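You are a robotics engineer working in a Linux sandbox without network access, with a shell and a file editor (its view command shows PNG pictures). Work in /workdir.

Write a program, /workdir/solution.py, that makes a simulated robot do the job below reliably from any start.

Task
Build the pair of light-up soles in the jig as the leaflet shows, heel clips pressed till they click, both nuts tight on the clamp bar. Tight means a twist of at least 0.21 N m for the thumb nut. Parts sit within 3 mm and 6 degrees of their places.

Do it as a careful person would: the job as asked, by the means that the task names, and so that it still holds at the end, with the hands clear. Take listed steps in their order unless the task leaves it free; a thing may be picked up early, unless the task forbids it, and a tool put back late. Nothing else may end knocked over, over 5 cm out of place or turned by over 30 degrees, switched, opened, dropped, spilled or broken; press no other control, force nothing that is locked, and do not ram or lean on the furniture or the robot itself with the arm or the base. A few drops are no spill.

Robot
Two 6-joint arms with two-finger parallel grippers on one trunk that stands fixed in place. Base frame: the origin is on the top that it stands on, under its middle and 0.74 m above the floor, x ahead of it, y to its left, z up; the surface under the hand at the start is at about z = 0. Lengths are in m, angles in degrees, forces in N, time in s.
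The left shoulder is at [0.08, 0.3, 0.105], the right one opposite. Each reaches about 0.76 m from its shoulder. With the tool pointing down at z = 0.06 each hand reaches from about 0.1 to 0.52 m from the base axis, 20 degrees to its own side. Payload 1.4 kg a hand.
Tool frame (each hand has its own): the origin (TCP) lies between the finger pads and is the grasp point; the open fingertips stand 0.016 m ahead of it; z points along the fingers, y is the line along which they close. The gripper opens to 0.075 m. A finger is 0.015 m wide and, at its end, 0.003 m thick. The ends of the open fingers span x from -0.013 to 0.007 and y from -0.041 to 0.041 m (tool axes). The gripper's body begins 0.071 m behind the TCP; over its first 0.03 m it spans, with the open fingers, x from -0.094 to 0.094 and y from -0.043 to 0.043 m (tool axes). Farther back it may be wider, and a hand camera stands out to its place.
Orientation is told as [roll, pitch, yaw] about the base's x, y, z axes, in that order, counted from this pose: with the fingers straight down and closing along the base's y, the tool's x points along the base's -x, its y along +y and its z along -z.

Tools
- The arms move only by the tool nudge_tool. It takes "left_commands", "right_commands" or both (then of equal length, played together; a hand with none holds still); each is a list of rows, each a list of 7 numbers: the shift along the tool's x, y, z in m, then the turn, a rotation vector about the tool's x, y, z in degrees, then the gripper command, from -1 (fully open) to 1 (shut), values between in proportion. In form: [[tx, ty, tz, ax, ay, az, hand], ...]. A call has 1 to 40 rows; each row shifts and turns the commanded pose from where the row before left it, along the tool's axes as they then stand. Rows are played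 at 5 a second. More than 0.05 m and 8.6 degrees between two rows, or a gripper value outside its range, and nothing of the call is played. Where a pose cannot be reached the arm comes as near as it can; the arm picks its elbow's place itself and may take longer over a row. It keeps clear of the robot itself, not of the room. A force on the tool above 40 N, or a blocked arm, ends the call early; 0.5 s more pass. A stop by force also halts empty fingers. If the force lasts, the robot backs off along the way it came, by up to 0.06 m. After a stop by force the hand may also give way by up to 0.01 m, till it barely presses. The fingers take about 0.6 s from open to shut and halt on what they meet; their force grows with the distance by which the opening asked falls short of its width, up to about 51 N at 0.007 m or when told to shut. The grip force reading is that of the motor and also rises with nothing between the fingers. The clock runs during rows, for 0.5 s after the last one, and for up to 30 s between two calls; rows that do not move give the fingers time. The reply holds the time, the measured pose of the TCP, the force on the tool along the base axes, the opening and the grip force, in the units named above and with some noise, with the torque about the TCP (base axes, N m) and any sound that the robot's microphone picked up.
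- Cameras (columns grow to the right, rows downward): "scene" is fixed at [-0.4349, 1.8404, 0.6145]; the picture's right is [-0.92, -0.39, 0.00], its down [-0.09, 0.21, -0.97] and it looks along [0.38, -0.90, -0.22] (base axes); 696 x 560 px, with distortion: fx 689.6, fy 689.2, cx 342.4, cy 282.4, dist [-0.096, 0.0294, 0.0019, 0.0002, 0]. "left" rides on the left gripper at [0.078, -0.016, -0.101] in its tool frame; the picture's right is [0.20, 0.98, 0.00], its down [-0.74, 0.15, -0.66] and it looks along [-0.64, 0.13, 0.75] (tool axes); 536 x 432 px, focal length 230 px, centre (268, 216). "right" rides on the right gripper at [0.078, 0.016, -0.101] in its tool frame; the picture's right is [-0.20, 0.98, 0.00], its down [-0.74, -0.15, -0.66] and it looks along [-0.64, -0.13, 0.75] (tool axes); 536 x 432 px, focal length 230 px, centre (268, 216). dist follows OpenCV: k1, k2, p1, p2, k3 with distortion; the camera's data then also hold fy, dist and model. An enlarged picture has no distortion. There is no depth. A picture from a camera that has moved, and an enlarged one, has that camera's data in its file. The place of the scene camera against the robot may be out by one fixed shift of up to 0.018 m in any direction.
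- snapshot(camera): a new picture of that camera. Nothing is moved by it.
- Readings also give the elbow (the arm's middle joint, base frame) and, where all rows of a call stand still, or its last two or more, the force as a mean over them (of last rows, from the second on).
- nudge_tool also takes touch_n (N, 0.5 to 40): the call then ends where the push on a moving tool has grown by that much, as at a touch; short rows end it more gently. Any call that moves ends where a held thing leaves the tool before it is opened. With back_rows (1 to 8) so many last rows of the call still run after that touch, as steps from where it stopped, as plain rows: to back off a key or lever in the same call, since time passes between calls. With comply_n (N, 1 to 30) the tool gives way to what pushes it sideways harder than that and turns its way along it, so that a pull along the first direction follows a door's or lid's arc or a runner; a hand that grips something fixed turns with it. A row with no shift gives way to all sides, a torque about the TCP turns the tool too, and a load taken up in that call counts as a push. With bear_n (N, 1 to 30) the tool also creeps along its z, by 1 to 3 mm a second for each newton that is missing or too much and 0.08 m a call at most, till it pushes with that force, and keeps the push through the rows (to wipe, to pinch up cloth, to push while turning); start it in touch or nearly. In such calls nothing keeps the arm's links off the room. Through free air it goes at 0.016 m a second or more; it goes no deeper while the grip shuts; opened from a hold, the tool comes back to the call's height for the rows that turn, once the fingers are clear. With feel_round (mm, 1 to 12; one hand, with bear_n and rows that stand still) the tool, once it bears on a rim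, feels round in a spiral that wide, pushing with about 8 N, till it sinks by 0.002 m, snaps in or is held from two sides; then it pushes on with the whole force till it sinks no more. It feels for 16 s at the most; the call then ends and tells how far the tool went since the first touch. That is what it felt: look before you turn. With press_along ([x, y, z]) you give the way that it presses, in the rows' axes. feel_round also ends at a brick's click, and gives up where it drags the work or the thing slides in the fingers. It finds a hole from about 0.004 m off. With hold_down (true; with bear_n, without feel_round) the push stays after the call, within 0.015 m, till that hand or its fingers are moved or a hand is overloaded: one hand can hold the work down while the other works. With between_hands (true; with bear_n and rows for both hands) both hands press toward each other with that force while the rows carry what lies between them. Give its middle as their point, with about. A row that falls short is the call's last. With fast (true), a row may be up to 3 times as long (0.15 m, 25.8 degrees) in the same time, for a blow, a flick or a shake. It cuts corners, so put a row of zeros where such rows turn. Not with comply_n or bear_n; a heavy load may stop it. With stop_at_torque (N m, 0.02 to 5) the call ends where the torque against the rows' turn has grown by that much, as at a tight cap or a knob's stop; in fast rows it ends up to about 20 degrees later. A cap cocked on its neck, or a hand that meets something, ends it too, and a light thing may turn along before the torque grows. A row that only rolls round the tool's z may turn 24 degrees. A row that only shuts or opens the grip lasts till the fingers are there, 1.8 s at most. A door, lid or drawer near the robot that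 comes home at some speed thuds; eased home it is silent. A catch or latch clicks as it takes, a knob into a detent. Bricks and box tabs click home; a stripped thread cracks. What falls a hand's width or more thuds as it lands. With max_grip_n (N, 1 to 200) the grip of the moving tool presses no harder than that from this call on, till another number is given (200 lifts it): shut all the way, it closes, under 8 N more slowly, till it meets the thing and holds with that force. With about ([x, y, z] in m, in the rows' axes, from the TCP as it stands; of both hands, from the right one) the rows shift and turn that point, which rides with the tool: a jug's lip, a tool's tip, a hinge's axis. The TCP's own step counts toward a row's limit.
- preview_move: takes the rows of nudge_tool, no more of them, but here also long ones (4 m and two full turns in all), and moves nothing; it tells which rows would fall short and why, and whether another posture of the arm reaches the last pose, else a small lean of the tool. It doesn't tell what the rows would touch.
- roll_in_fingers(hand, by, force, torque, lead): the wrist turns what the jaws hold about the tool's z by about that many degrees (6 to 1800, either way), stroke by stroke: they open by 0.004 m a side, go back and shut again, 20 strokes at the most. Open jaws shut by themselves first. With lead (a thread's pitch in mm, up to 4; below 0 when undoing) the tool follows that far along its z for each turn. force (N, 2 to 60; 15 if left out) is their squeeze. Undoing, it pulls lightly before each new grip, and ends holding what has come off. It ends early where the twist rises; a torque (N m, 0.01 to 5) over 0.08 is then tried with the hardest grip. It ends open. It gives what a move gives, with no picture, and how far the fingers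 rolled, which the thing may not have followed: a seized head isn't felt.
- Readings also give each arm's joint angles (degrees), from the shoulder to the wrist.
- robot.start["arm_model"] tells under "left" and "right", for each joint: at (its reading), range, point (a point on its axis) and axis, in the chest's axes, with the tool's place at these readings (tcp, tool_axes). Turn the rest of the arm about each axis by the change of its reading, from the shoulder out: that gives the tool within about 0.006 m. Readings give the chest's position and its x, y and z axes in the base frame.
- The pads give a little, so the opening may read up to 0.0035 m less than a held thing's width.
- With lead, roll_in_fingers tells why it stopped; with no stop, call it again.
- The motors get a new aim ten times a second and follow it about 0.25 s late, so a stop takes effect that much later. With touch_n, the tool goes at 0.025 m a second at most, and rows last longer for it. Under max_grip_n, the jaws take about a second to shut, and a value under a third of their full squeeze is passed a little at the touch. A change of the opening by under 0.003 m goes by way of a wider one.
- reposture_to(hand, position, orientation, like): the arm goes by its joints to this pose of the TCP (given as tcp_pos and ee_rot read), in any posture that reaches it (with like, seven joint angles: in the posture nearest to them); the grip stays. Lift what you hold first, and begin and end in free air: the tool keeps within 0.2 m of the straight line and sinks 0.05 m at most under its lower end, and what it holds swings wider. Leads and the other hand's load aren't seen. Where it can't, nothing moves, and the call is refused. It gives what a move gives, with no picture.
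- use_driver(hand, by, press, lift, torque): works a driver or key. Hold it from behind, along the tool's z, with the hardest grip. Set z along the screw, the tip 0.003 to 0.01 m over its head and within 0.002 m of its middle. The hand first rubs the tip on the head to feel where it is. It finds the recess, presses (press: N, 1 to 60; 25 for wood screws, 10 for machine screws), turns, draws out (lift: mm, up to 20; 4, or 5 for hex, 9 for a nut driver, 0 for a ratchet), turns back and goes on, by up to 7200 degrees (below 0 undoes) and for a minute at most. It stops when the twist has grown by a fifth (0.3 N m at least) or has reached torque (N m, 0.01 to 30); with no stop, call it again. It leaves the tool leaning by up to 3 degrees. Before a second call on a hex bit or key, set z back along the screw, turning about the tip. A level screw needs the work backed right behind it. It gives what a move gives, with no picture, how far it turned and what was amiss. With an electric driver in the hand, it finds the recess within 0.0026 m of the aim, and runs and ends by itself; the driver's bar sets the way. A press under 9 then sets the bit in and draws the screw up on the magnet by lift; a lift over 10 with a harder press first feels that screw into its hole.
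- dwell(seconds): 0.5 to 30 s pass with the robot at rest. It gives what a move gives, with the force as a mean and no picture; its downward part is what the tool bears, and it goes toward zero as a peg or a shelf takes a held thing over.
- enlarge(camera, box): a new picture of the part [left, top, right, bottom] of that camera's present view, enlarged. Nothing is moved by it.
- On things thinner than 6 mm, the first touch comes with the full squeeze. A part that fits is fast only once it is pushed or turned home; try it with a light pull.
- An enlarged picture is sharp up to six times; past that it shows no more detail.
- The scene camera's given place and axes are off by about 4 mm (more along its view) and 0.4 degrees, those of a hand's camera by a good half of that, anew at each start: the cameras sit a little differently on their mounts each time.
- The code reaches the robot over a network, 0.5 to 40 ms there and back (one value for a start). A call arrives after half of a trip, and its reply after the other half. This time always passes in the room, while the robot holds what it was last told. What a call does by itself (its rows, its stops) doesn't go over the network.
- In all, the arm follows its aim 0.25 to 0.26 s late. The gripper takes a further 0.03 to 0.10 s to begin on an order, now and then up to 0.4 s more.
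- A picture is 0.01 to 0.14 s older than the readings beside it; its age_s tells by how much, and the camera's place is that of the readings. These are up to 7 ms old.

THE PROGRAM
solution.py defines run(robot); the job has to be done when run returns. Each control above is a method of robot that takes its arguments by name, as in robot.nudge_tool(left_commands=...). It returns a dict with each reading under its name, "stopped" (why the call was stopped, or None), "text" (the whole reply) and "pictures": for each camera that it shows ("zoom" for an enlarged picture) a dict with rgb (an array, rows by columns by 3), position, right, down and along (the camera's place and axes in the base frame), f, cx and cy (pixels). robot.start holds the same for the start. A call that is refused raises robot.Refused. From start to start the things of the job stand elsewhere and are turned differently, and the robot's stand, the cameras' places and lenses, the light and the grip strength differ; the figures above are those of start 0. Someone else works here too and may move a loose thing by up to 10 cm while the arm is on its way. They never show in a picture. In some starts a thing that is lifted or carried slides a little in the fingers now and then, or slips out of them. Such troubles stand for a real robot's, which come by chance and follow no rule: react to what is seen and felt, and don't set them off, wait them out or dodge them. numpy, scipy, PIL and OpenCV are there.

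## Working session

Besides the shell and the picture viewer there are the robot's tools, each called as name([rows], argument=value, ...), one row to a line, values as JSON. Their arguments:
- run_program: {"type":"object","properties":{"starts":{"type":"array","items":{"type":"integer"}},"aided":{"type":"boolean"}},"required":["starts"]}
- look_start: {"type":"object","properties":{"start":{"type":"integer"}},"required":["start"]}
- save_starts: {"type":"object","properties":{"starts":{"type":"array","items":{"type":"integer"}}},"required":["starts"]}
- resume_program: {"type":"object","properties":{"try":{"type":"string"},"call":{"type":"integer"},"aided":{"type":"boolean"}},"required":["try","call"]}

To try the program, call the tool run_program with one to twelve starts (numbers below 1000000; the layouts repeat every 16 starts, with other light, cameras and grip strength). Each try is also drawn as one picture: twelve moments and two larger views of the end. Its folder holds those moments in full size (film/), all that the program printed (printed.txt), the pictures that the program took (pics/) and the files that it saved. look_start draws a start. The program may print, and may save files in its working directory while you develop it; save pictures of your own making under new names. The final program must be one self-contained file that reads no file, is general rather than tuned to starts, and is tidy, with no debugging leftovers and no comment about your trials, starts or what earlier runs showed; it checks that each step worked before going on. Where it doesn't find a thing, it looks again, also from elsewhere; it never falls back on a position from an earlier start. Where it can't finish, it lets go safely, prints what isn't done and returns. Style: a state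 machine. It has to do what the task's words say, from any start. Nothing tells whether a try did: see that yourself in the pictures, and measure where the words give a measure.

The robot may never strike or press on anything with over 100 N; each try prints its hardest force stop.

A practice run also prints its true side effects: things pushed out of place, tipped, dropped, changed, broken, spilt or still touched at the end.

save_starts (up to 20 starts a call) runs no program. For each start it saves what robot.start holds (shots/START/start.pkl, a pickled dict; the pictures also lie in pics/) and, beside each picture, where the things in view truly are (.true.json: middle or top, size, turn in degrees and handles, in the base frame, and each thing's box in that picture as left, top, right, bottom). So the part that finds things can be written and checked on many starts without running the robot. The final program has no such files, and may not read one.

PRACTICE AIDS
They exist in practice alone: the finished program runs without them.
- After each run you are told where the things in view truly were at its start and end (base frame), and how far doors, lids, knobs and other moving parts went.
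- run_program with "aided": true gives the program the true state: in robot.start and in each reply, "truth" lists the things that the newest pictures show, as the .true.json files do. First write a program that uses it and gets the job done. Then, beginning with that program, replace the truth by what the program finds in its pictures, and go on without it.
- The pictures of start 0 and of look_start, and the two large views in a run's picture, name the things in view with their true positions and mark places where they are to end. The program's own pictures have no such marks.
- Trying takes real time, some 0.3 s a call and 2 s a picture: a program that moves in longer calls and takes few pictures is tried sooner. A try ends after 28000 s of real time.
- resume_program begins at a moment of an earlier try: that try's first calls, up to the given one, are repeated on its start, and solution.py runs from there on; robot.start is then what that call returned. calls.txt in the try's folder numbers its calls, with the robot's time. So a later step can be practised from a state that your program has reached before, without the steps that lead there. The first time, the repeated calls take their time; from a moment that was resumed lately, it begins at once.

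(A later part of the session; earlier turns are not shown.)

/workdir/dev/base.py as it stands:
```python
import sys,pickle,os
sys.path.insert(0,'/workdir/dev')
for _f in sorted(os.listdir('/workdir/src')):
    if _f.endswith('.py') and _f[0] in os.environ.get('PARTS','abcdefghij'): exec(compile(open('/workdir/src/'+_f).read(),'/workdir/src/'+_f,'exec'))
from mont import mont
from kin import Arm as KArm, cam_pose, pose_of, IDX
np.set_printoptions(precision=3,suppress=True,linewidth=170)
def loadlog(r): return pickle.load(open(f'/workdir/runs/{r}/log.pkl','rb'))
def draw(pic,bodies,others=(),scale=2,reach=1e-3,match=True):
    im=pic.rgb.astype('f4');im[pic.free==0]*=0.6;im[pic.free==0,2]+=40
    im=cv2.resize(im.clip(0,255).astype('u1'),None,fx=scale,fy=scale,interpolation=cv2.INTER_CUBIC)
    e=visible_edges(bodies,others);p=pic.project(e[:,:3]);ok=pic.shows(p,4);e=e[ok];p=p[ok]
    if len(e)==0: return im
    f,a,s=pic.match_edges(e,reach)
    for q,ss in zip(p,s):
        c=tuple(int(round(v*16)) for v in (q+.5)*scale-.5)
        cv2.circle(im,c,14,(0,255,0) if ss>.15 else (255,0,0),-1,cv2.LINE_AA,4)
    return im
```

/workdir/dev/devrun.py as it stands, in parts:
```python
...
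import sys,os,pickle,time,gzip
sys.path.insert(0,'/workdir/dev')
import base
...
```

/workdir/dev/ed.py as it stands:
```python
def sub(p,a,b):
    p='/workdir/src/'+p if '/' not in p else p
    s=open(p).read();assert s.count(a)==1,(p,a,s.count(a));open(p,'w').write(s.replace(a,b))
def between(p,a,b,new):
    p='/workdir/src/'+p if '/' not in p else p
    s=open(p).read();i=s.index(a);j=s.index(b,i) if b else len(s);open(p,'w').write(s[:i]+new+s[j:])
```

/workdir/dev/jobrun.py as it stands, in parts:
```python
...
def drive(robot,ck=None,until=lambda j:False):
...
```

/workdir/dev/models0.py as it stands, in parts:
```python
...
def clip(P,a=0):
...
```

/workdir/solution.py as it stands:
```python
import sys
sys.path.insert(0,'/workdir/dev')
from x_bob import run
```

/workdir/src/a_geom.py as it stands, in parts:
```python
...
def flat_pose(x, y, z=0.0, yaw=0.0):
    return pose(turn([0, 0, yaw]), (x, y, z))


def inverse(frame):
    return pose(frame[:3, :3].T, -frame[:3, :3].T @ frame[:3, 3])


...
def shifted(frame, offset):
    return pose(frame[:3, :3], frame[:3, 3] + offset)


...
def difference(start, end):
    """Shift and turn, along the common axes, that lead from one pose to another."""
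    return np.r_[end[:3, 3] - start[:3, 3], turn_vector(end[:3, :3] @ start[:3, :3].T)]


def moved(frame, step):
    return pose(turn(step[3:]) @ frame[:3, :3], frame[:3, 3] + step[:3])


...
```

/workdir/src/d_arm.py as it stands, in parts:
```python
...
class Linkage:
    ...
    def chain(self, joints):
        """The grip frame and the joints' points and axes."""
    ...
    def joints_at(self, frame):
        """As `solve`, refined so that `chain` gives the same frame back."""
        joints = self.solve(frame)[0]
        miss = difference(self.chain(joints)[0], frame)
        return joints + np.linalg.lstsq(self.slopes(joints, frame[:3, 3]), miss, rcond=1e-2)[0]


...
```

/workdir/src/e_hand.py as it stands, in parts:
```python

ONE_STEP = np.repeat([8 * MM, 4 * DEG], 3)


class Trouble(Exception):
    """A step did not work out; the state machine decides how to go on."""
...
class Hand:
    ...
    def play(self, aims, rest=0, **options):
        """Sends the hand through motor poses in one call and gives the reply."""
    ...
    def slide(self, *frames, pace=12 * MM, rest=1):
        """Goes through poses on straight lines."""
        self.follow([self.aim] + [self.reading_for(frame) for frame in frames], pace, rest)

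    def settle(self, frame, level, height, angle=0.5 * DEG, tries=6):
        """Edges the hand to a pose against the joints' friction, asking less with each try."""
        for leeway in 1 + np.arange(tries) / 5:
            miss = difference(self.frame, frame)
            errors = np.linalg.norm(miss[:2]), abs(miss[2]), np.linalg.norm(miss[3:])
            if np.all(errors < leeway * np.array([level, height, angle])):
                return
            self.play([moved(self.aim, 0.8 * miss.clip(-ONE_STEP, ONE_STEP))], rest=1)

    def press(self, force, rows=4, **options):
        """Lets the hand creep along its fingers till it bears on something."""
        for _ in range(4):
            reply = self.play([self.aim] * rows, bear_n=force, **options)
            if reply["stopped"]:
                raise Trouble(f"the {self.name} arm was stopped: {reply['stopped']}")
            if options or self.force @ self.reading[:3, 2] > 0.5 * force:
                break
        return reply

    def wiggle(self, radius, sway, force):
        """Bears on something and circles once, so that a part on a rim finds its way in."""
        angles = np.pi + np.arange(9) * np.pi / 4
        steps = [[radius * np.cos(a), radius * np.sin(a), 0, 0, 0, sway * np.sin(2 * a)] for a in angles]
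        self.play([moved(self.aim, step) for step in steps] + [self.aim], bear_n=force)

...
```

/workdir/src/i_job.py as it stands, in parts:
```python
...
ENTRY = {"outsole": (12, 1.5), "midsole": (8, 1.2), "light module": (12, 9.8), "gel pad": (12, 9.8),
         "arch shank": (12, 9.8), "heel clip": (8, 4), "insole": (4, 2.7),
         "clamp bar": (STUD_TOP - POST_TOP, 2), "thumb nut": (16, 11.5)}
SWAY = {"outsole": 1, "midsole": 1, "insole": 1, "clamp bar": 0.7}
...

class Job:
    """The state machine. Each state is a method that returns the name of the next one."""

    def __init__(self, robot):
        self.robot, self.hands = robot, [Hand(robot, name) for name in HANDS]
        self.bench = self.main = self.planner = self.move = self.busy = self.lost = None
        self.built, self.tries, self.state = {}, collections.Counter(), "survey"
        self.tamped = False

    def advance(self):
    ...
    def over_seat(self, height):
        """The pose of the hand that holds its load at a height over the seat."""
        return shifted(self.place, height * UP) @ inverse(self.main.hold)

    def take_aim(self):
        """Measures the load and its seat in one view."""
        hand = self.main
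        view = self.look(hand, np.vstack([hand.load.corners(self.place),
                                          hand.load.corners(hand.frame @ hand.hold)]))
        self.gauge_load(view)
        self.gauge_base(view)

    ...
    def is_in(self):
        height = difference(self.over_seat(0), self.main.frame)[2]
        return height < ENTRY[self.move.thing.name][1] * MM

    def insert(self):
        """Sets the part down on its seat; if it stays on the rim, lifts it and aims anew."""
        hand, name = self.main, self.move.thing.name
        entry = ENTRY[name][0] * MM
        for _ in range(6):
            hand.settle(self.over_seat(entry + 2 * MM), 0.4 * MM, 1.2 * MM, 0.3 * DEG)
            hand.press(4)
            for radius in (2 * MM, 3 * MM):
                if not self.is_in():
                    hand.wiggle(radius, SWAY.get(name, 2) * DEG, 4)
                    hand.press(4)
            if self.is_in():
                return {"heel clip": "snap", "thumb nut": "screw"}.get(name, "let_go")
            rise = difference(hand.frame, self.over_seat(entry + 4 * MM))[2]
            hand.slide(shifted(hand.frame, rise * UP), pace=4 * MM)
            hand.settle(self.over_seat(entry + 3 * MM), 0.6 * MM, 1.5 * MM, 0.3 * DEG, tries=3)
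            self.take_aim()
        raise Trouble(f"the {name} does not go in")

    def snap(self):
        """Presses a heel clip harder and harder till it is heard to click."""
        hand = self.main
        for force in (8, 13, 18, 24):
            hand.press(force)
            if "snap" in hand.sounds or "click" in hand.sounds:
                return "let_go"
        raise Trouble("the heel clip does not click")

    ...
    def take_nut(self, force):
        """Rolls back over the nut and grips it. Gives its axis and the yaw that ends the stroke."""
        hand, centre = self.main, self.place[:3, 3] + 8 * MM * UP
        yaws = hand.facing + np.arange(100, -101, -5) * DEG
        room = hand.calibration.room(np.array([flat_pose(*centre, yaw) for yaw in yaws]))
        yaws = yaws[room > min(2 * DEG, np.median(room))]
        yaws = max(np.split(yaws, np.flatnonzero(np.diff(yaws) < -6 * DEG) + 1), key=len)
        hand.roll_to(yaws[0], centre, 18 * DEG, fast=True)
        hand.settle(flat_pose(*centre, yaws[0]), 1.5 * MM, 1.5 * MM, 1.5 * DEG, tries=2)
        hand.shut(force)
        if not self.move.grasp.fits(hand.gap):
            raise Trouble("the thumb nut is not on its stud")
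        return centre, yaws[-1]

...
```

View /workdir/start0/pics/000_scene.png

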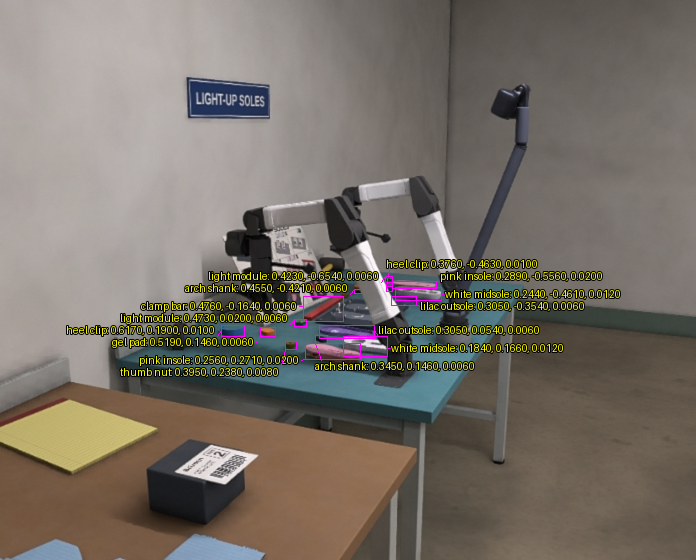

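```bash
cd /workdir; cat > tmp/e1.py <<'EOF'
import sys; sys.path.insert(0,'/workdir/dev')
from ed import *
sub('e_hand.py','ONE_STEP = np.repeat([8 * MM, 4 * DEG], 3)\n','ONE_STEP = np.repeat([8 * MM, 4 * DEG], 3)\nBOB = np.array([0, -0.5, -1.2, 1.4, 0, 0]) * DEG\n')
between('e_hand.py','    def settle(','    def press(','''    def settle(self, frame, level, height, angle=0.5 * DEG, tries=6):
        """Edges the hand to a pose, asking less with each try.

        Each step is a small bob, so that the joints always stop on the same side of their friction.
        """
        for leeway in 1 + np.arange(tries) / 5:
            miss = difference(self.frame, frame)
            errors = np.linalg.norm(miss[:2]), abs(miss[2]), np.linalg.norm(miss[3:])
            if np.all(errors < leeway * np.array([level, height, angle])):
                return
            aim = moved(self.aim, 0.8 * miss.clip(-ONE_STEP, ONE_STEP))
            joints = self.linkage.joints_at(aim)
            bob = [self.linkage.chain(joints + share * BOB)[0] for share in (1, 1, 0.5)]
            self.play(bob + [aim], rest=1)

''')
sub('i_job.py','''class Job:
    """The state machine''','''class Pecks:
    """Tracks where a seat may truly be, in the hand's axes, around the place where it is seen."""
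    OFFSETS = np.stack(np.meshgrid(*[np.linspace(-4, 4, 25) * MM] * 2), -1).reshape(-1, 2)

    def __init__(self):
        self.belief = np.exp(-0.5 * np.sum((self.OFFSETS / [1.3 * MM, 0.9 * MM]) ** 2, 1))

    def chance(self, offset):
        return 0.8 * np.exp(-(np.linalg.norm(self.OFFSETS - offset, axis=1) / (1.3 * MM)) ** 4)

    def best(self):
        return max(self.OFFSETS, key=lambda offset: self.belief @ self.chance(offset))

    def rule_out(self, offset):
        self.belief *= 1 - self.chance(offset)


class Job:
    """The state machine''')
between('i_job.py','    def insert(self):','    def snap(','''    def insert(self):
        """Sets the part down on its seat; if it stays on the rim, lifts it and aims anew."""
        hand, name, pecks = self.main, self.move.thing.name, Pecks()
        entry = ENTRY[name][0] * MM
        for _ in range(10):
            goal = self.over_seat(entry + 2 * MM) @ flat_pose(*pecks.best())
            hand.settle(goal, 0.4 * MM, 1.2 * MM, 0.3 * DEG)
            hand.press(4)
            pecks.rule_out((inverse(self.over_seat(entry)) @ hand.frame)[:2, 3])
            if not self.is_in():
                hand.wiggle(3 * MM, SWAY.get(name, 2) * DEG, 4)
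                hand.press(4)
            if self.is_in():
                return {"heel clip": "snap", "thumb nut": "screw"}.get(name, "let_go")
            rise = difference(hand.frame, self.over_seat(entry + 6 * MM))[2]
            hand.slide(shifted(hand.frame, rise * UP), pace=4 * MM)
            hand.settle(self.over_seat(entry + 5 * MM), 1.2 * MM, 1.2 * MM, 0.6 * DEG, tries=2)
            self.take_aim()
        raise Trouble(f"the {name} does not go in")

''')
sub('i_job.py',"yaws = yaws[room > min(2 * DEG, np.median(room))]","yaws = yaws[room > min(2 * DEG, np.median(room) - 1 * DEG)]")
EOF
python3 tmp/e1.py; cat > tmp/t1.py <<'EOF'
import sys; sys.path.insert(0,'/workdir/dev')
from base import *
p=Pecks()
for i in range(10):
    b=p.best();print(b*1e3, p.belief@p.chance(b)/p.belief.sum());p.rule_out(b)
EOF
python3 tmp/t1.py; cat dev/devrun.py; cat dev/st.py
```

```text
[0. 0.] 0.3503962610112141
[-1.  0.] 0.21868653696113782
[1.333 0.   ] 0.2662605335647721
[0. 1.] 0.1622192729155264
[ 0.    -1.333] 0.18618293545308032
[-2.  0.] 0.1942920401428089
[2. 0.] 0.1908476149733932
[-1.333  1.333] 0.13170549424201217
[1.333 1.333] 0.14474442302979393
[-1.333 -1.333] 0.16825421595802179
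"""dev harness: counts calls, logs to file, checkpoints"""
import sys,os,pickle,time,gzip
sys.path.insert(0,'/workdir/dev')
import base
from base import *
LOG=None
def log(*a):
    global LOG
    if LOG is None: LOG=open('log.txt','a',buffering=1)
    print(*a,file=LOG)
def _pack(r):
    r=dict(r)
    if r.get('pictures'): r['pictures']={k:dict(v,rgb=cv2.imencode('.png',np.asarray(v['rgb'],'u1'),[cv2.IMWRITE_PNG_COMPRESSION,1])[1]) for k,v in r['pictures'].items()}
    return r
def _unpack(r):
    r=dict(r)
    if r.get('pictures'): r['pictures']={k:dict(v,rgb=cv2.imdecode(v['rgb'],1)) for k,v in r['pictures'].items()}
    return r
class Counting:
    def __init__(s,robot,n=0):
        s.r=robot;s.n=n;s.start=robot.start;s.truth=None;s.Refused=robot.Refused;s.t=0
        s.f=None if isinstance(robot,Replay) else open('trace.pkl','wb')
        if s.f: pickle.dump((n,'start',{},_pack(robot.start)),s.f)
    def __getattr__(s,k):
        f=getattr(s.r,k)
        def call(**kw):
            r=f(**kw);s.n+=1;s.t=r.get('time_s',s.t)
            if s.f: pickle.dump((s.n,k,kw,_pack(r)),s.f);s.f.flush()
            if r.get('truth') is not None: s.truth=r['truth']
            return r
        return call
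def trace(run):
    out={}
    with open(f'/workdir/runs/{run}/trace.pkl','rb') as f:
        while True:
            try: e=pickle.load(f)
            except Exception: return out
            out[e[0]]=e[1:]
class EndOfTrace(BaseException): pass
class Replay:
    class Refused(Exception): pass
    def __init__(s,run,n=None,stop=10**9):
        s.tr=trace(run);s.n=min(s.tr) if n is None else n;s.start=_unpack(s.tr[s.n][2]);s.stop=stop
    def __getattr__(s,k):
        if k.startswith('__'): raise AttributeError(k)
        def call(**kw):
            s.n+=1
            if s.n not in s.tr or s.tr[s.n][0]!=k or s.n>s.stop: raise EndOfTrace(f'{s.n} wanted {k}')
            return _unpack(s.tr[s.n][2])
        return call
def save(robot,obj,name):
    class P(pickle.Pickler):
        def persistent_id(s,o):
            if o is robot: return 'robot'
            if isinstance(o,Shape):
                for k,v in SHAPES.items():
                    if v is o: return k
            if isinstance(o,np.ndarray) and o.ndim==3 and o.shape[2]==3 and o.shape[0]>300: return 'none'
    with gzip.open(f'ck_{name}.pkl','wb',1) as f:
        pickle.dump(robot.n,f);P(f).dump(obj)

def restore(robot,path):
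    with (gzip.open if open(path,'rb').read(2)==b'\x1f\x8b' else open)(path,'rb') as f:
        r=Counting(robot,pickle.load(f))
        class U(pickle.Unpickler):
            def persistent_load(s,k): return r if k=='robot' else None if k=='none' else SHAPES[tuple(k)]
        return r,U(f).load()
def mm(v): return (np.asarray(v)*1e3).round(1)
def d6(d): return np.r_[d[:3]*1e3,d[3:]/DEG].round(2)
def show(F): return d6(difference(np.eye(4),F))
def savepic(name,im):
    from PIL import Image
    Image.fromarray(im.clip(0,255).astype('u1')).save(name+'.png')
import re,sys,collections,numpy as np
num=lambda s:[float(x) for x in s.split()]
rows=collections.defaultdict(list)
sel=[a for a in sys.argv[1:] if not a[0].isdigit()]
for run in [a for a in sys.argv[1:] if a[0].isdigit()]:
    state=step=None;cur=None
    for l in open(f'/workdir/runs/{run}/log.txt'):
        m=re.match(r"== (\w+) \('([\w ]+)', (-?\d)\) \[(\d+)\]",l)
        if m:
            state,step=m[1],m[2]
            if state=='fit': cur=dict(run=run[9:]+'@'+m[4],peck=[],chk=[],load=[],last=None,tamp=0);rows[step].append(cur)
            if state=='tamp': cur['tamp']+=1
            continue
        if cur is None: continue
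        if l.startswith('RES'): cur['peck']=[];continue
        m=re.search(r"'bear_n': (\d+).*?\} rel \[(.*?)\] F \[(.*?)\]",l)
        if m and state in('insert','snap','let_go'):
            cur['last']=num(m[2])
            if state=='insert':
                if not cur['peck']: cur['peck'].append([])
                cur['peck'][-1].append(cur['last'][2])
        if 'settled' in l and state=='insert': cur['peck'].append([])
        m=re.search(r"load n=\d+ sup ([\d.]+)",l)
        if m: cur['load'].append(float(m[1]))
        m=re.search(r"gauge ([\w ]+) z([\d.]+) sup ([\d.]+) seen (\d+) step \[(.*?)\]",l)
        if m and state=='check' and m[1]==step: cur['chk'].append((float(m[3]),num(m[5])))
for step,R in rows.items():
    if sel and step.split()[-1] not in sel: continue
    print('#',step)
    for c in R:
        if not c['last']: continue
        ch=c['chk'];P=[p for p in c['peck'] if p]
        print('  ',c['run'].ljust(7),' / '.join(f'{p[0]:.1f}'+(f'>{p[-1]:.1f}' if len(p)>2 else f',{p[-1]:.1f}' if len(p)>1 else '') for p in P),'| end',' '.join(f'{v:.1f}' for v in c['last'][:3]),'| ld %.2f'%min(c['load']),*('| z%.1f t%.1f firm %.2f d%.1f'%(a[1][2],np.hypot(*a[1][3:5]),b[0],np.hypot(*b[1][:2])) for a,b in zip(ch[::2],ch[1::2])))
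```

```bash
cd /workdir; cat > dev/sol_dev.py <<'EOF'
import sys
sys.path.insert(0,'/workdir/dev')
from jobrun import *
def run(robot):
    drive(robot)
EOF
cp dev/sol_dev.py solution.py; df -h /workdir | tail -1; du -sh runs
```

```text
/dev/vda        252G  8.2G   73G  11% /
4.5G	runs
```

run_program(starts=[68,69,70,71,72,73,74,75])

```text
start 68: the program ran to its end; ended at 1419 s after 878 calls; force stops 0; side effects: none; picture: runs/030_start68/film.png
truly, at the start (base frame, m): lilac outsole middle [0.255, -0.354, 0.006], turned -86.0 degrees; white midsole middle [0.245, 0.157, 0.012], turned -93.0 degrees; light module middle [0.449, 0.162, 0.006], turned -165.0 degrees; arch shank middle [0.429, 0.112, 0.006], turned -89.0 degrees; gel pad middle [0.441, 0.044, 0.006], turned 60.0 degrees; pink insole middle [0.213, 0.27, 0.02], turned -84.0 degrees; lilac outsole middle [0.255, 0.054, 0.006], turned -93.0 degrees; white midsole middle [0.262, -0.458, 0.012], turned -84.0 degrees; light module middle [0.491, -0.431, 0.006], turned -22.0 degrees; arch shank middle [0.428, -0.344, 0.006], turned -88.0 degrees; pink insole middle [0.278, -0.56, 0.02], turned -86.0 degrees; clamp bar middle [0.45, -0.161, 0.006], turned -87.0 degrees; heel clip middle [0.506, 0.319, 0.01], turned 121.0 degrees; thumb nut middle [0.521, 0.238, 0.008], turned -100.0 degrees; heel clip middle [0.476, -0.558, 0.01], turned -63.0 degrees; thumb nut middle [0.388, -0.459, 0.008], turned -155.0 degrees
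truly, at the end (base frame, m): lilac outsole middle [0.28, -0.095, 0.018], turned -91.0 degrees; white midsole middle [0.28, -0.095, 0.027], turned -91.0 degrees; pink insole middle [0.28, -0.096, 0.038], turned -91.0 degrees; lilac outsole middle [0.28, -0.204, 0.018], turned -90.0 degrees; white midsole middle [0.28, -0.204, 0.027], turned -90.0 degrees; pink insole middle [0.28, -0.203, 0.038], turned -89.0 degrees; clamp bar middle [0.314, -0.151, 0.046], turned -90.0 degrees; heel clip middle [0.213, -0.095, 0.038], turned -91.0 degrees; thumb nut middle [0.315, -0.028, 0.06], turned -121.0 degrees; heel clip middle [0.213, -0.203, 0.038], turned -90.0 degrees; thumb nut middle [0.315, -0.272, 0.06], turned 141.0 degrees; insole rest middle [0.278, -0.56, 0.009], turned -86.0 degrees; insole rest middle [0.213, 0.269, 0.009], turned -84.0 degrees
ferry: the left arm was stopped: stopped in row 2 (left hand): the held thing left the tool; the commanded pose is now the measured one
Both soles are built and clamped.

start 69: the program ran to its end; ended at 1031 s after 651 calls; force stops 0; side effects: none; picture: runs/030_start69/film.png
truly, at the start (base frame, m): lilac outsole middle [0.255, 0.046, 0.006], turned -86.0 degrees; white midsole middle [0.244, 0.561, 0.012], turned -92.0 degrees; light module middle [0.58, 0.493, 0.006], turned 19.0 degrees; arch shank middle [0.345, 0.478, 0.006], turned -81.0 degrees; gel pad middle [0.473, 0.492, 0.006], turned -4.0 degrees; pink insole middle [0.134, 0.681, 0.02], turned -65.0 degrees; lilac outsole middle [0.215, 0.463, 0.006], turned -90.0 degrees; white midsole middle [0.268, -0.06, 0.012], turned -91.0 degrees; light module middle [0.46, -0.105, 0.006], turned -164.0 degrees; arch shank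 middle [0.415, 0.002, 0.006], turned -109.0 degrees; gel pad middle [0.298, -0.189, 0.006], turned 92.0 degrees; pink insole middle [0.169, -0.182, 0.02], turned -73.0 degrees; clamp bar middle [0.428, 0.303, 0.006], turned -82.0 degrees; heel clip middle [0.536, 0.661, 0.01], turned -98.0 degrees; thumb nut middle [0.399, 0.65, 0.008], turned -80.0 degrees; heel clip middle [0.382, -0.158, 0.01], turned -161.0 degrees
truly, at the end (base frame, m): lilac outsole middle [0.279, 0.305, 0.018], turned -90.0 degrees; white midsole middle [0.278, 0.305, 0.027], turned -90.0 degrees; pink insole middle [0.279, 0.306, 0.038], turned -89.0 degrees; lilac outsole middle [0.278, 0.195, 0.018], turned -90.0 degrees; white midsole middle [0.278, 0.195, 0.027], turned -91.0 degrees; light module middle [0.223, 0.197, 0.029], turned 89.0 degrees; arch shank middle [0.265, 0.196, 0.029], turned 88.0 degrees; gel pad middle [0.317, 0.195, 0.029], turned 89.0 degrees; pink insole middle [0.185, -0.134, 0.012], turned -70.0 degrees; clamp bar middle [0.428, 0.303, 0.006], turned -82.0 degrees; heel clip middle [0.212, 0.304, 0.038], turned -90.0 degrees; thumb nut middle [0.399, 0.65, 0.008], turned -80.0 degrees; heel clip middle [0.211, 0.197, 0.038], turned -90.0 degrees; thumb nut middle [0.431, 0.062, 0.008], turned -56.0 degrees; insole rest middle [0.135, 0.681, 0.009], turned -65.0 degrees; insole rest middle [0.169, -0.181, 0.009], turned -73.0 degrees
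fit: the left arm was stopped: stopped in row 18 (left hand): the held thing left the tool; the commanded pose is now the measured one
grip: the fingers missed the light module
ferry: the right arm was stopped: stopped in row 8 (right hand): the held thing left the tool; the commanded pose is now the measured one
choose: no hand can take the insole from where it lies
choose: no hand can take the insole from where it lies
choose: no hand can take the insole from where it lies
choose: no hand can take the insole from where it lies
choose: no hand can take the insole from where it lies
choose: no hand can take the insole from where it lies
choose: no hand can take the insole from where it lies
Not done: right insole, clamp bar, left thumb nut, right thumb nut

start 70: the program ran to its end; ended at 1699 s after 1071 calls; force stops 0; side effects: none; picture: runs/030_start70/film.png
truly, at the start (base frame, m): lilac outsole middle [0.215, 0.045, 0.006], turned -90.0 degrees; white midsole middle [0.24, 0.543, 0.012], turned 86.0 degrees; light module middle [0.565, 0.498, 0.006], turned 148.0 degrees; arch shank middle [0.368, 0.502, 0.006], turned -54.0 degrees; gel pad middle [0.231, 0.77, 0.006], turned 17.0 degrees; pink insole middle [0.267, 0.658, 0.02], turned -89.0 degrees; lilac outsole middle [0.15, 0.433, 0.006], turned 81.0 degrees; white midsole middle [0.17, -0.046, 0.012], turned -91.0 degrees; light module middle [0.447, -0.067, 0.006], turned 89.0 degrees; arch shank middle [0.368, 0.028, 0.006], turned -64.0 degrees; gel pad middle [0.373, -0.234, 0.006], turned 9.0 degrees; pink insole middle [0.248, -0.201, 0.02], turned -87.0 degrees; clamp bar middle [0.438, 0.269, 0.006], turned -89.0 degrees; heel clip middle [0.506, 0.672,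 0.01], turned -73.0 degrees; thumb nut middle [0.441, 0.455, 0.008], turned 45.0 degrees; heel clip middle [0.46, -0.2, 0.01], turned -152.0 degrees
truly, at the end (base frame, m): lilac outsole middle [0.279, 0.305, 0.018], turned -90.0 degrees; white midsole middle [0.279, 0.305, 0.027], turned -90.0 degrees; pink insole middle [0.278, 0.304, 0.038], turned -90.0 degrees; lilac outsole middle [0.28, 0.196, 0.018], turned -90.0 degrees; white midsole middle [0.279, 0.197, 0.027], turned -90.0 degrees; pink insole middle [0.28, 0.198, 0.038], turned -91.0 degrees; clamp bar middle [0.314, 0.251, 0.046], turned 90.0 degrees; heel clip middle [0.212, 0.304, 0.038], turned -89.0 degrees; thumb nut middle [0.315, 0.372, 0.06], turned -9.0 degrees; heel clip middle [0.213, 0.197, 0.038], turned -89.0 degrees; thumb nut middle [0.315, 0.128, 0.06], turned -7.0 degrees; insole rest middle [0.267, 0.658, 0.009], turned -89.0 degrees
insert: the insole does not go in
Both soles are built and clamped.

start 71: the program ran to its end; ended at 1601 s after 1015 calls; force stops 0; side effects: none; picture: runs/030_start71/film.png
truly, at the start (base frame, m): lilac outsole middle [0.254, -0.354, 0.006], turned -86.0 degrees; white midsole middle [0.245, 0.164, 0.012], turned -89.0 degrees; light module middle [0.421, 0.001, 0.006], turned 5.0 degrees; arch shank middle [0.471, 0.07, 0.006], turned -98.0 degrees; gel pad middle [0.441, 0.228, 0.006], turned -169.0 degrees; pink insole middle [0.255, 0.256, 0.02], turned -90.0 degrees; lilac outsole middle [0.255, 0.054, 0.006], turned -93.0 degrees; white midsole middle [0.277, -0.46, 0.012], turned -89.0 degrees; light module middle [0.368, -0.587, 0.006], turned 51.0 degrees; arch shank middle [0.403, -0.354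, 0.006], turned -105.0 degrees; gel pad middle [0.404, -0.484, 0.006], turned -91.0 degrees; pink insole middle [0.196, -0.588, 0.02], turned -61.0 degrees; clamp bar middle [0.428, -0.18, 0.006], turned -88.0 degrees; heel clip middle [0.454, 0.381, 0.01], turned -109.0 degrees; thumb nut middle [0.579, 0.109, 0.008], turned -65.0 degrees; heel clip middle [0.477, -0.555, 0.01], turned 83.0 degrees
truly, at the end (base frame, m): lilac outsole middle [0.28, -0.095, 0.018], turned -91.0 degrees; white midsole middle [0.279, -0.095, 0.027], turned -92.0 degrees; pink insole middle [0.279, -0.096, 0.038], turned -92.0 degrees; lilac outsole middle [0.279, -0.205, 0.018], turned -90.0 degrees; white midsole middle [0.279, -0.204, 0.027], turned -90.0 degrees; pink insole middle [0.279, -0.203, 0.038], turned -90.0 degrees; clamp bar middle [0.315, -0.149, 0.046], turned -90.0 degrees; heel clip middle [0.212, -0.204, 0.038], turned -90.0 degrees; thumb nut middle [0.315, -0.028, 0.06], turned -180.0 degrees; heel clip middle [0.213, -0.094, 0.038], turned -91.0 degrees; thumb nut middle [0.315, -0.272, 0.06], turned 171.0 degrees; insole rest middle [0.196, -0.588, 0.009], turned -61.0 degrees; insole rest middle [0.255, 0.255, 0.009], turned -90.0 degrees
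Both soles are built and clamped.

start 72: the program ran to its end; ended at 1455 s after 915 calls; force stops 0; side effects: none; picture: runs/030_start72/film.png
truly, at the start (base frame, m): lilac outsole middle [0.243, -0.351, 0.006], turned 97.0 degrees; white midsole middle [0.203, 0.151, 0.012], turned -89.0 degrees; light module middle [0.478, 0.132, 0.006], turned 179.0 degrees; arch shank middle [0.404, 0.088, 0.006], turned -68.0 degrees; gel pad middle [0.447, -0.044, 0.006], turned -126.0 degrees; pink insole middle [0.299, 0.293, 0.02], turned -119.0 degrees; lilac outsole middle [0.246, 0.052, 0.006], turned -91.0 degrees; white midsole middle [0.232, -0.463, 0.012], turned -89.0 degrees; light module middle [0.506, -0.462, 0.006], turned 23.0 degrees; arch shank middle [0.389, -0.42, 0.006], turned -88.0 degrees; gel pad middle [0.374, -0.615, 0.006], turned 80.0 degrees; pink insole middle [0.169, -0.572, 0.02], turned -84.0 degrees; clamp bar middle [0.456, -0.228, 0.006], turned -95.0 degrees; heel clip middle [0.41, 0.173, 0.01], turned -105.0 degrees; thumb nut middle [0.558, 0.215, 0.008], turned 93.0 degrees; heel clip middle [0.382, -0.501, 0.01], turned -13.0 degrees
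truly, at the end (base frame, m): lilac outsole middle [0.279, -0.096, 0.018], turned -91.0 degrees; white midsole middle [0.278, -0.096, 0.027], turned -91.0 degrees; pink insole middle [0.277, -0.097, 0.038], turned -91.0 degrees; lilac outsole middle [0.28, -0.204, 0.018], turned -90.0 degrees; white midsole middle [0.279, -0.203, 0.027], turned -90.0 degrees; pink insole middle [0.279, -0.204, 0.038], turned -91.0 degrees; clamp bar middle [0.315, -0.151, 0.046], turned -90.0 degrees; heel clip middle [0.212, -0.096, 0.038], turned -91.0 degrees; thumb nut middle [0.315, -0.272, 0.06], turned 34.0 degrees; heel clip middle [0.213, -0.203, 0.038], turned -91.0 degrees; thumb nut middle [0.315, -0.028, 0.06], turned -116.0 degrees; insole rest middle [0.169, -0.572, 0.009], turned -84.0 degrees; insole rest middle [0.298, 0.292, 0.009], turned -119.0 degrees
fit: the right arm was stopped: stopped in row 13 (right hand): the held thing left the tool; the commanded pose is now the measured one
Both soles are built and clamped.

start 73: the program ran to its end; ended at 1829 s after 1242 calls; force stops 0; side effects: none; picture: runs/030_start73/film.png
truly, at the start (base frame, m): lilac outsole middle [0.203, -0.335, 0.006], turned 89.0 degrees; white midsole middle [0.251, 0.162, 0.012], turned -89.0 degrees; light module middle [0.486, 0.112, 0.006], turned -129.0 degrees; arch shank middle [0.409, 0.114, 0.006], turned -72.0 degrees; gel pad middle [0.218, 0.35, 0.006], turned -72.0 degrees; pink insole middle [0.267, 0.256, 0.02], turned -91.0 degrees; lilac outsole middle [0.226, 0.059, 0.006], turned -89.0 degrees; white midsole middle [0.227, -0.467, 0.012], turned -96.0 degrees; light module middle [0.376, -0.358, 0.006], turned 0.0 degrees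; arch shank middle [0.392, -0.437, 0.006], turned -76.0 degrees; gel pad middle [0.319, -0.597, 0.006], turned -17.0 degrees; pink insole middle [0.184, -0.569, 0.02], turned -91.0 degrees; clamp bar middle [0.427, -0.16, 0.006], turned 87.0 degrees; heel clip middle [0.525, 0.192, 0.01], turned 77.0 degrees; thumb nut middle [0.617, 0.058, 0.008], turned -162.0 degrees; heel clip middle [0.491, -0.469, 0.01], turned 30.0 degrees
truly, at the end (base frame, m): lilac outsole middle [0.281, -0.095, 0.018], turned -90.0 degrees; white midsole middle [0.281, -0.095, 0.027], turned -91.0 degrees; pink insole middle [0.281, -0.094, 0.038], turned -90.0 degrees; lilac outsole middle [0.279, -0.204, 0.018], turned -90.0 degrees; white midsole middle [0.279, -0.204, 0.027], turned -90.0 degrees; pink insole middle [0.278, -0.203, 0.038], turned -90.0 degrees; clamp bar middle [0.316, -0.151, 0.046], turned 90.0 degrees; heel clip middle [0.215, -0.095, 0.038], turned -92.0 degrees; thumb nut middle [0.315, -0.028, 0.06], turned 180.0 degrees; heel clip middle [0.212, -0.203, 0.038], turned -92.0 degrees; thumb nut middle [0.315, -0.272, 0.06], turned -100.0 degrees; insole rest middle [0.184, -0.568, 0.009], turned -91.0 degrees; insole rest middle [0.267, 0.255, 0.009], turned -91.0 degrees
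Both soles are built and clamped.

start 74: the program ran to its end; ended at 1919 s after 1250 calls; force stops 0; side effects: none; picture: runs/030_start74/film.png
truly, at the start (base frame, m): lilac outsole middle [0.292, -0.352, 0.006], turned -90.0 degrees; white midsole middle [0.258, 0.166, 0.012], turned -94.0 degrees; light module middle [0.56, 0.125, 0.006], turned 136.0 degrees; arch shank middle [0.48, 0.091, 0.006], turned -128.0 degrees; gel pad middle [0.433, 0.345, 0.006], turned 105.0 degrees; pink insole middle [0.269, 0.302, 0.02], turned -126.0 degrees; lilac outsole middle [0.305, 0.054, 0.006], turned -93.0 degrees; white midsole middle [0.32, -0.465, 0.012], turned -90.0 degrees; light module middle [0.541, -0.555, 0.006], turned 51.0 degrees; arch shank middle [0.53, -0.406, 0.006], turned -104.0 degrees; gel pad middle [0.474, -0.575, 0.006], turned -32.0 degrees; pink insole middle [0.228, -0.593, 0.02], turned -58.0 degrees; clamp bar middle [0.49, -0.087, 0.006], turned 82.0 degrees; heel clip middle [0.419, 0.265, 0.01], turned -70.0 degrees; heel clip middle [0.399, -0.697, 0.01], turned -35.0 degrees; thumb nut middle [0.522, -0.457, 0.008], turned 63.0 degrees
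truly, at the end (base frame, m): lilac outsole middle [0.331, -0.095, 0.018], turned -90.0 degrees; white midsole middle [0.331, -0.095, 0.027], turned -89.0 degrees; pink insole middle [0.331, -0.095, 0.038], turned -89.0 degrees; lilac outsole middle [0.331, -0.205, 0.018], turned -89.0 degrees; white midsole middle [0.331, -0.205, 0.027], turned -89.0 degrees; pink insole middle [0.332, -0.206, 0.038], turned -89.0 degrees; clamp bar middle [0.366, -0.15, 0.046], turned 90.0 degrees; heel clip middle [0.264, -0.097, 0.038], turned -91.0 degrees; thumb nut middle [0.365, -0.028, 0.06], turned 156.0 degrees; heel clip middle [0.265, -0.205, 0.038], turned -90.0 degrees; thumb nut middle [0.365, -0.272, 0.06], turned 176.0 degrees; insole rest middle [0.228, -0.593, 0.009], turned -58.0 degrees; insole rest middle [0.269, 0.302, 0.009], turned -126.0 degrees
insert: the insole does not go in
insert: the clamp bar does not go in
Both soles are built and clamped.

start 75: the program ran to its end; ended at 1027 s after 694 calls; force stops 0; side effects: none; picture: runs/030_start75/film.png
truly, at the start (base frame, m): lilac outsole middle [0.236, 0.099, 0.006], turned -93.0 degrees; white midsole middle [0.368, 0.628, 0.012], turned -93.0 degrees; light module middle [0.492, 0.783, 0.006], turned -66.0 degrees; arch shank middle [0.487, 0.434, 0.006], turned -112.0 degrees; gel pad middle [0.18, 0.666, 0.006], turned -110.0 degrees; pink insole middle [0.317, 0.72, 0.02], turned -90.0 degrees; lilac outsole middle [0.305, 0.504, 0.006], turned -93.0 degrees; white midsole middle [0.21, -0.029, 0.012], turned -92.0 degrees; light module middle [0.391, -0.038, 0.006], turned 151.0 degrees; arch shank middle [0.408, 0.028, 0.006], turned -69.0 degrees;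 gel pad middle [0.536, 0.026, 0.006], turned -103.0 degrees; pink insole middle [0.305, -0.154, 0.02], turned -109.0 degrees; clamp bar middle [0.48, 0.214, 0.006], turned -89.0 degrees; heel clip middle [0.549, 0.631, 0.01], turned -13.0 degrees; thumb nut middle [0.509, 0.497, 0.008], turned 93.0 degrees; heel clip middle [0.533, -0.22, 0.01], turned 63.0 degrees
truly, at the end (base frame, m): lilac outsole middle [0.33, 0.355, 0.018], turned -90.0 degrees; white midsole middle [0.329, 0.354, 0.027], turned -90.0 degrees; light module middle [0.275, 0.244, 0.029], turned -90.0 degrees; arch shank middle [0.316, 0.353, 0.029], turned -90.0 degrees; gel pad middle [0.369, 0.354, 0.029], turned -89.0 degrees; pink insole middle [0.317, 0.72, 0.02], turned -90.0 degrees; lilac outsole middle [0.33, 0.244, 0.018], turned -90.0 degrees; white midsole middle [0.33, 0.244, 0.027], turned -89.0 degrees; light module middle [0.274, 0.353, 0.029], turned 91.0 degrees; arch shank middle [0.317, 0.245, 0.029], turned -90.0 degrees; gel pad middle [0.37, 0.245, 0.029], turned -89.0 degrees; pink insole middle [0.305, -0.154, 0.02], turned -109.0 degrees; clamp bar middle [0.48, 0.214, 0.006], turned -89.0 degrees; heel clip middle [0.528, 0.604, 0.021], turned -57.0 degrees; thumb nut middle [0.509, 0.497, 0.008], turned 93.0 degrees; heel clip middle [0.533, -0.22, 0.01], turned 63.0 degrees
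grip: the fingers did not get down beside the heel clip
search: the heel clip is nowhere to be seen
search: the heel clip is nowhere to be seen
Not done: left heel clip, right heel clip, left insole, right insole, clamp bar, left thumb nut, right thumb nut
```

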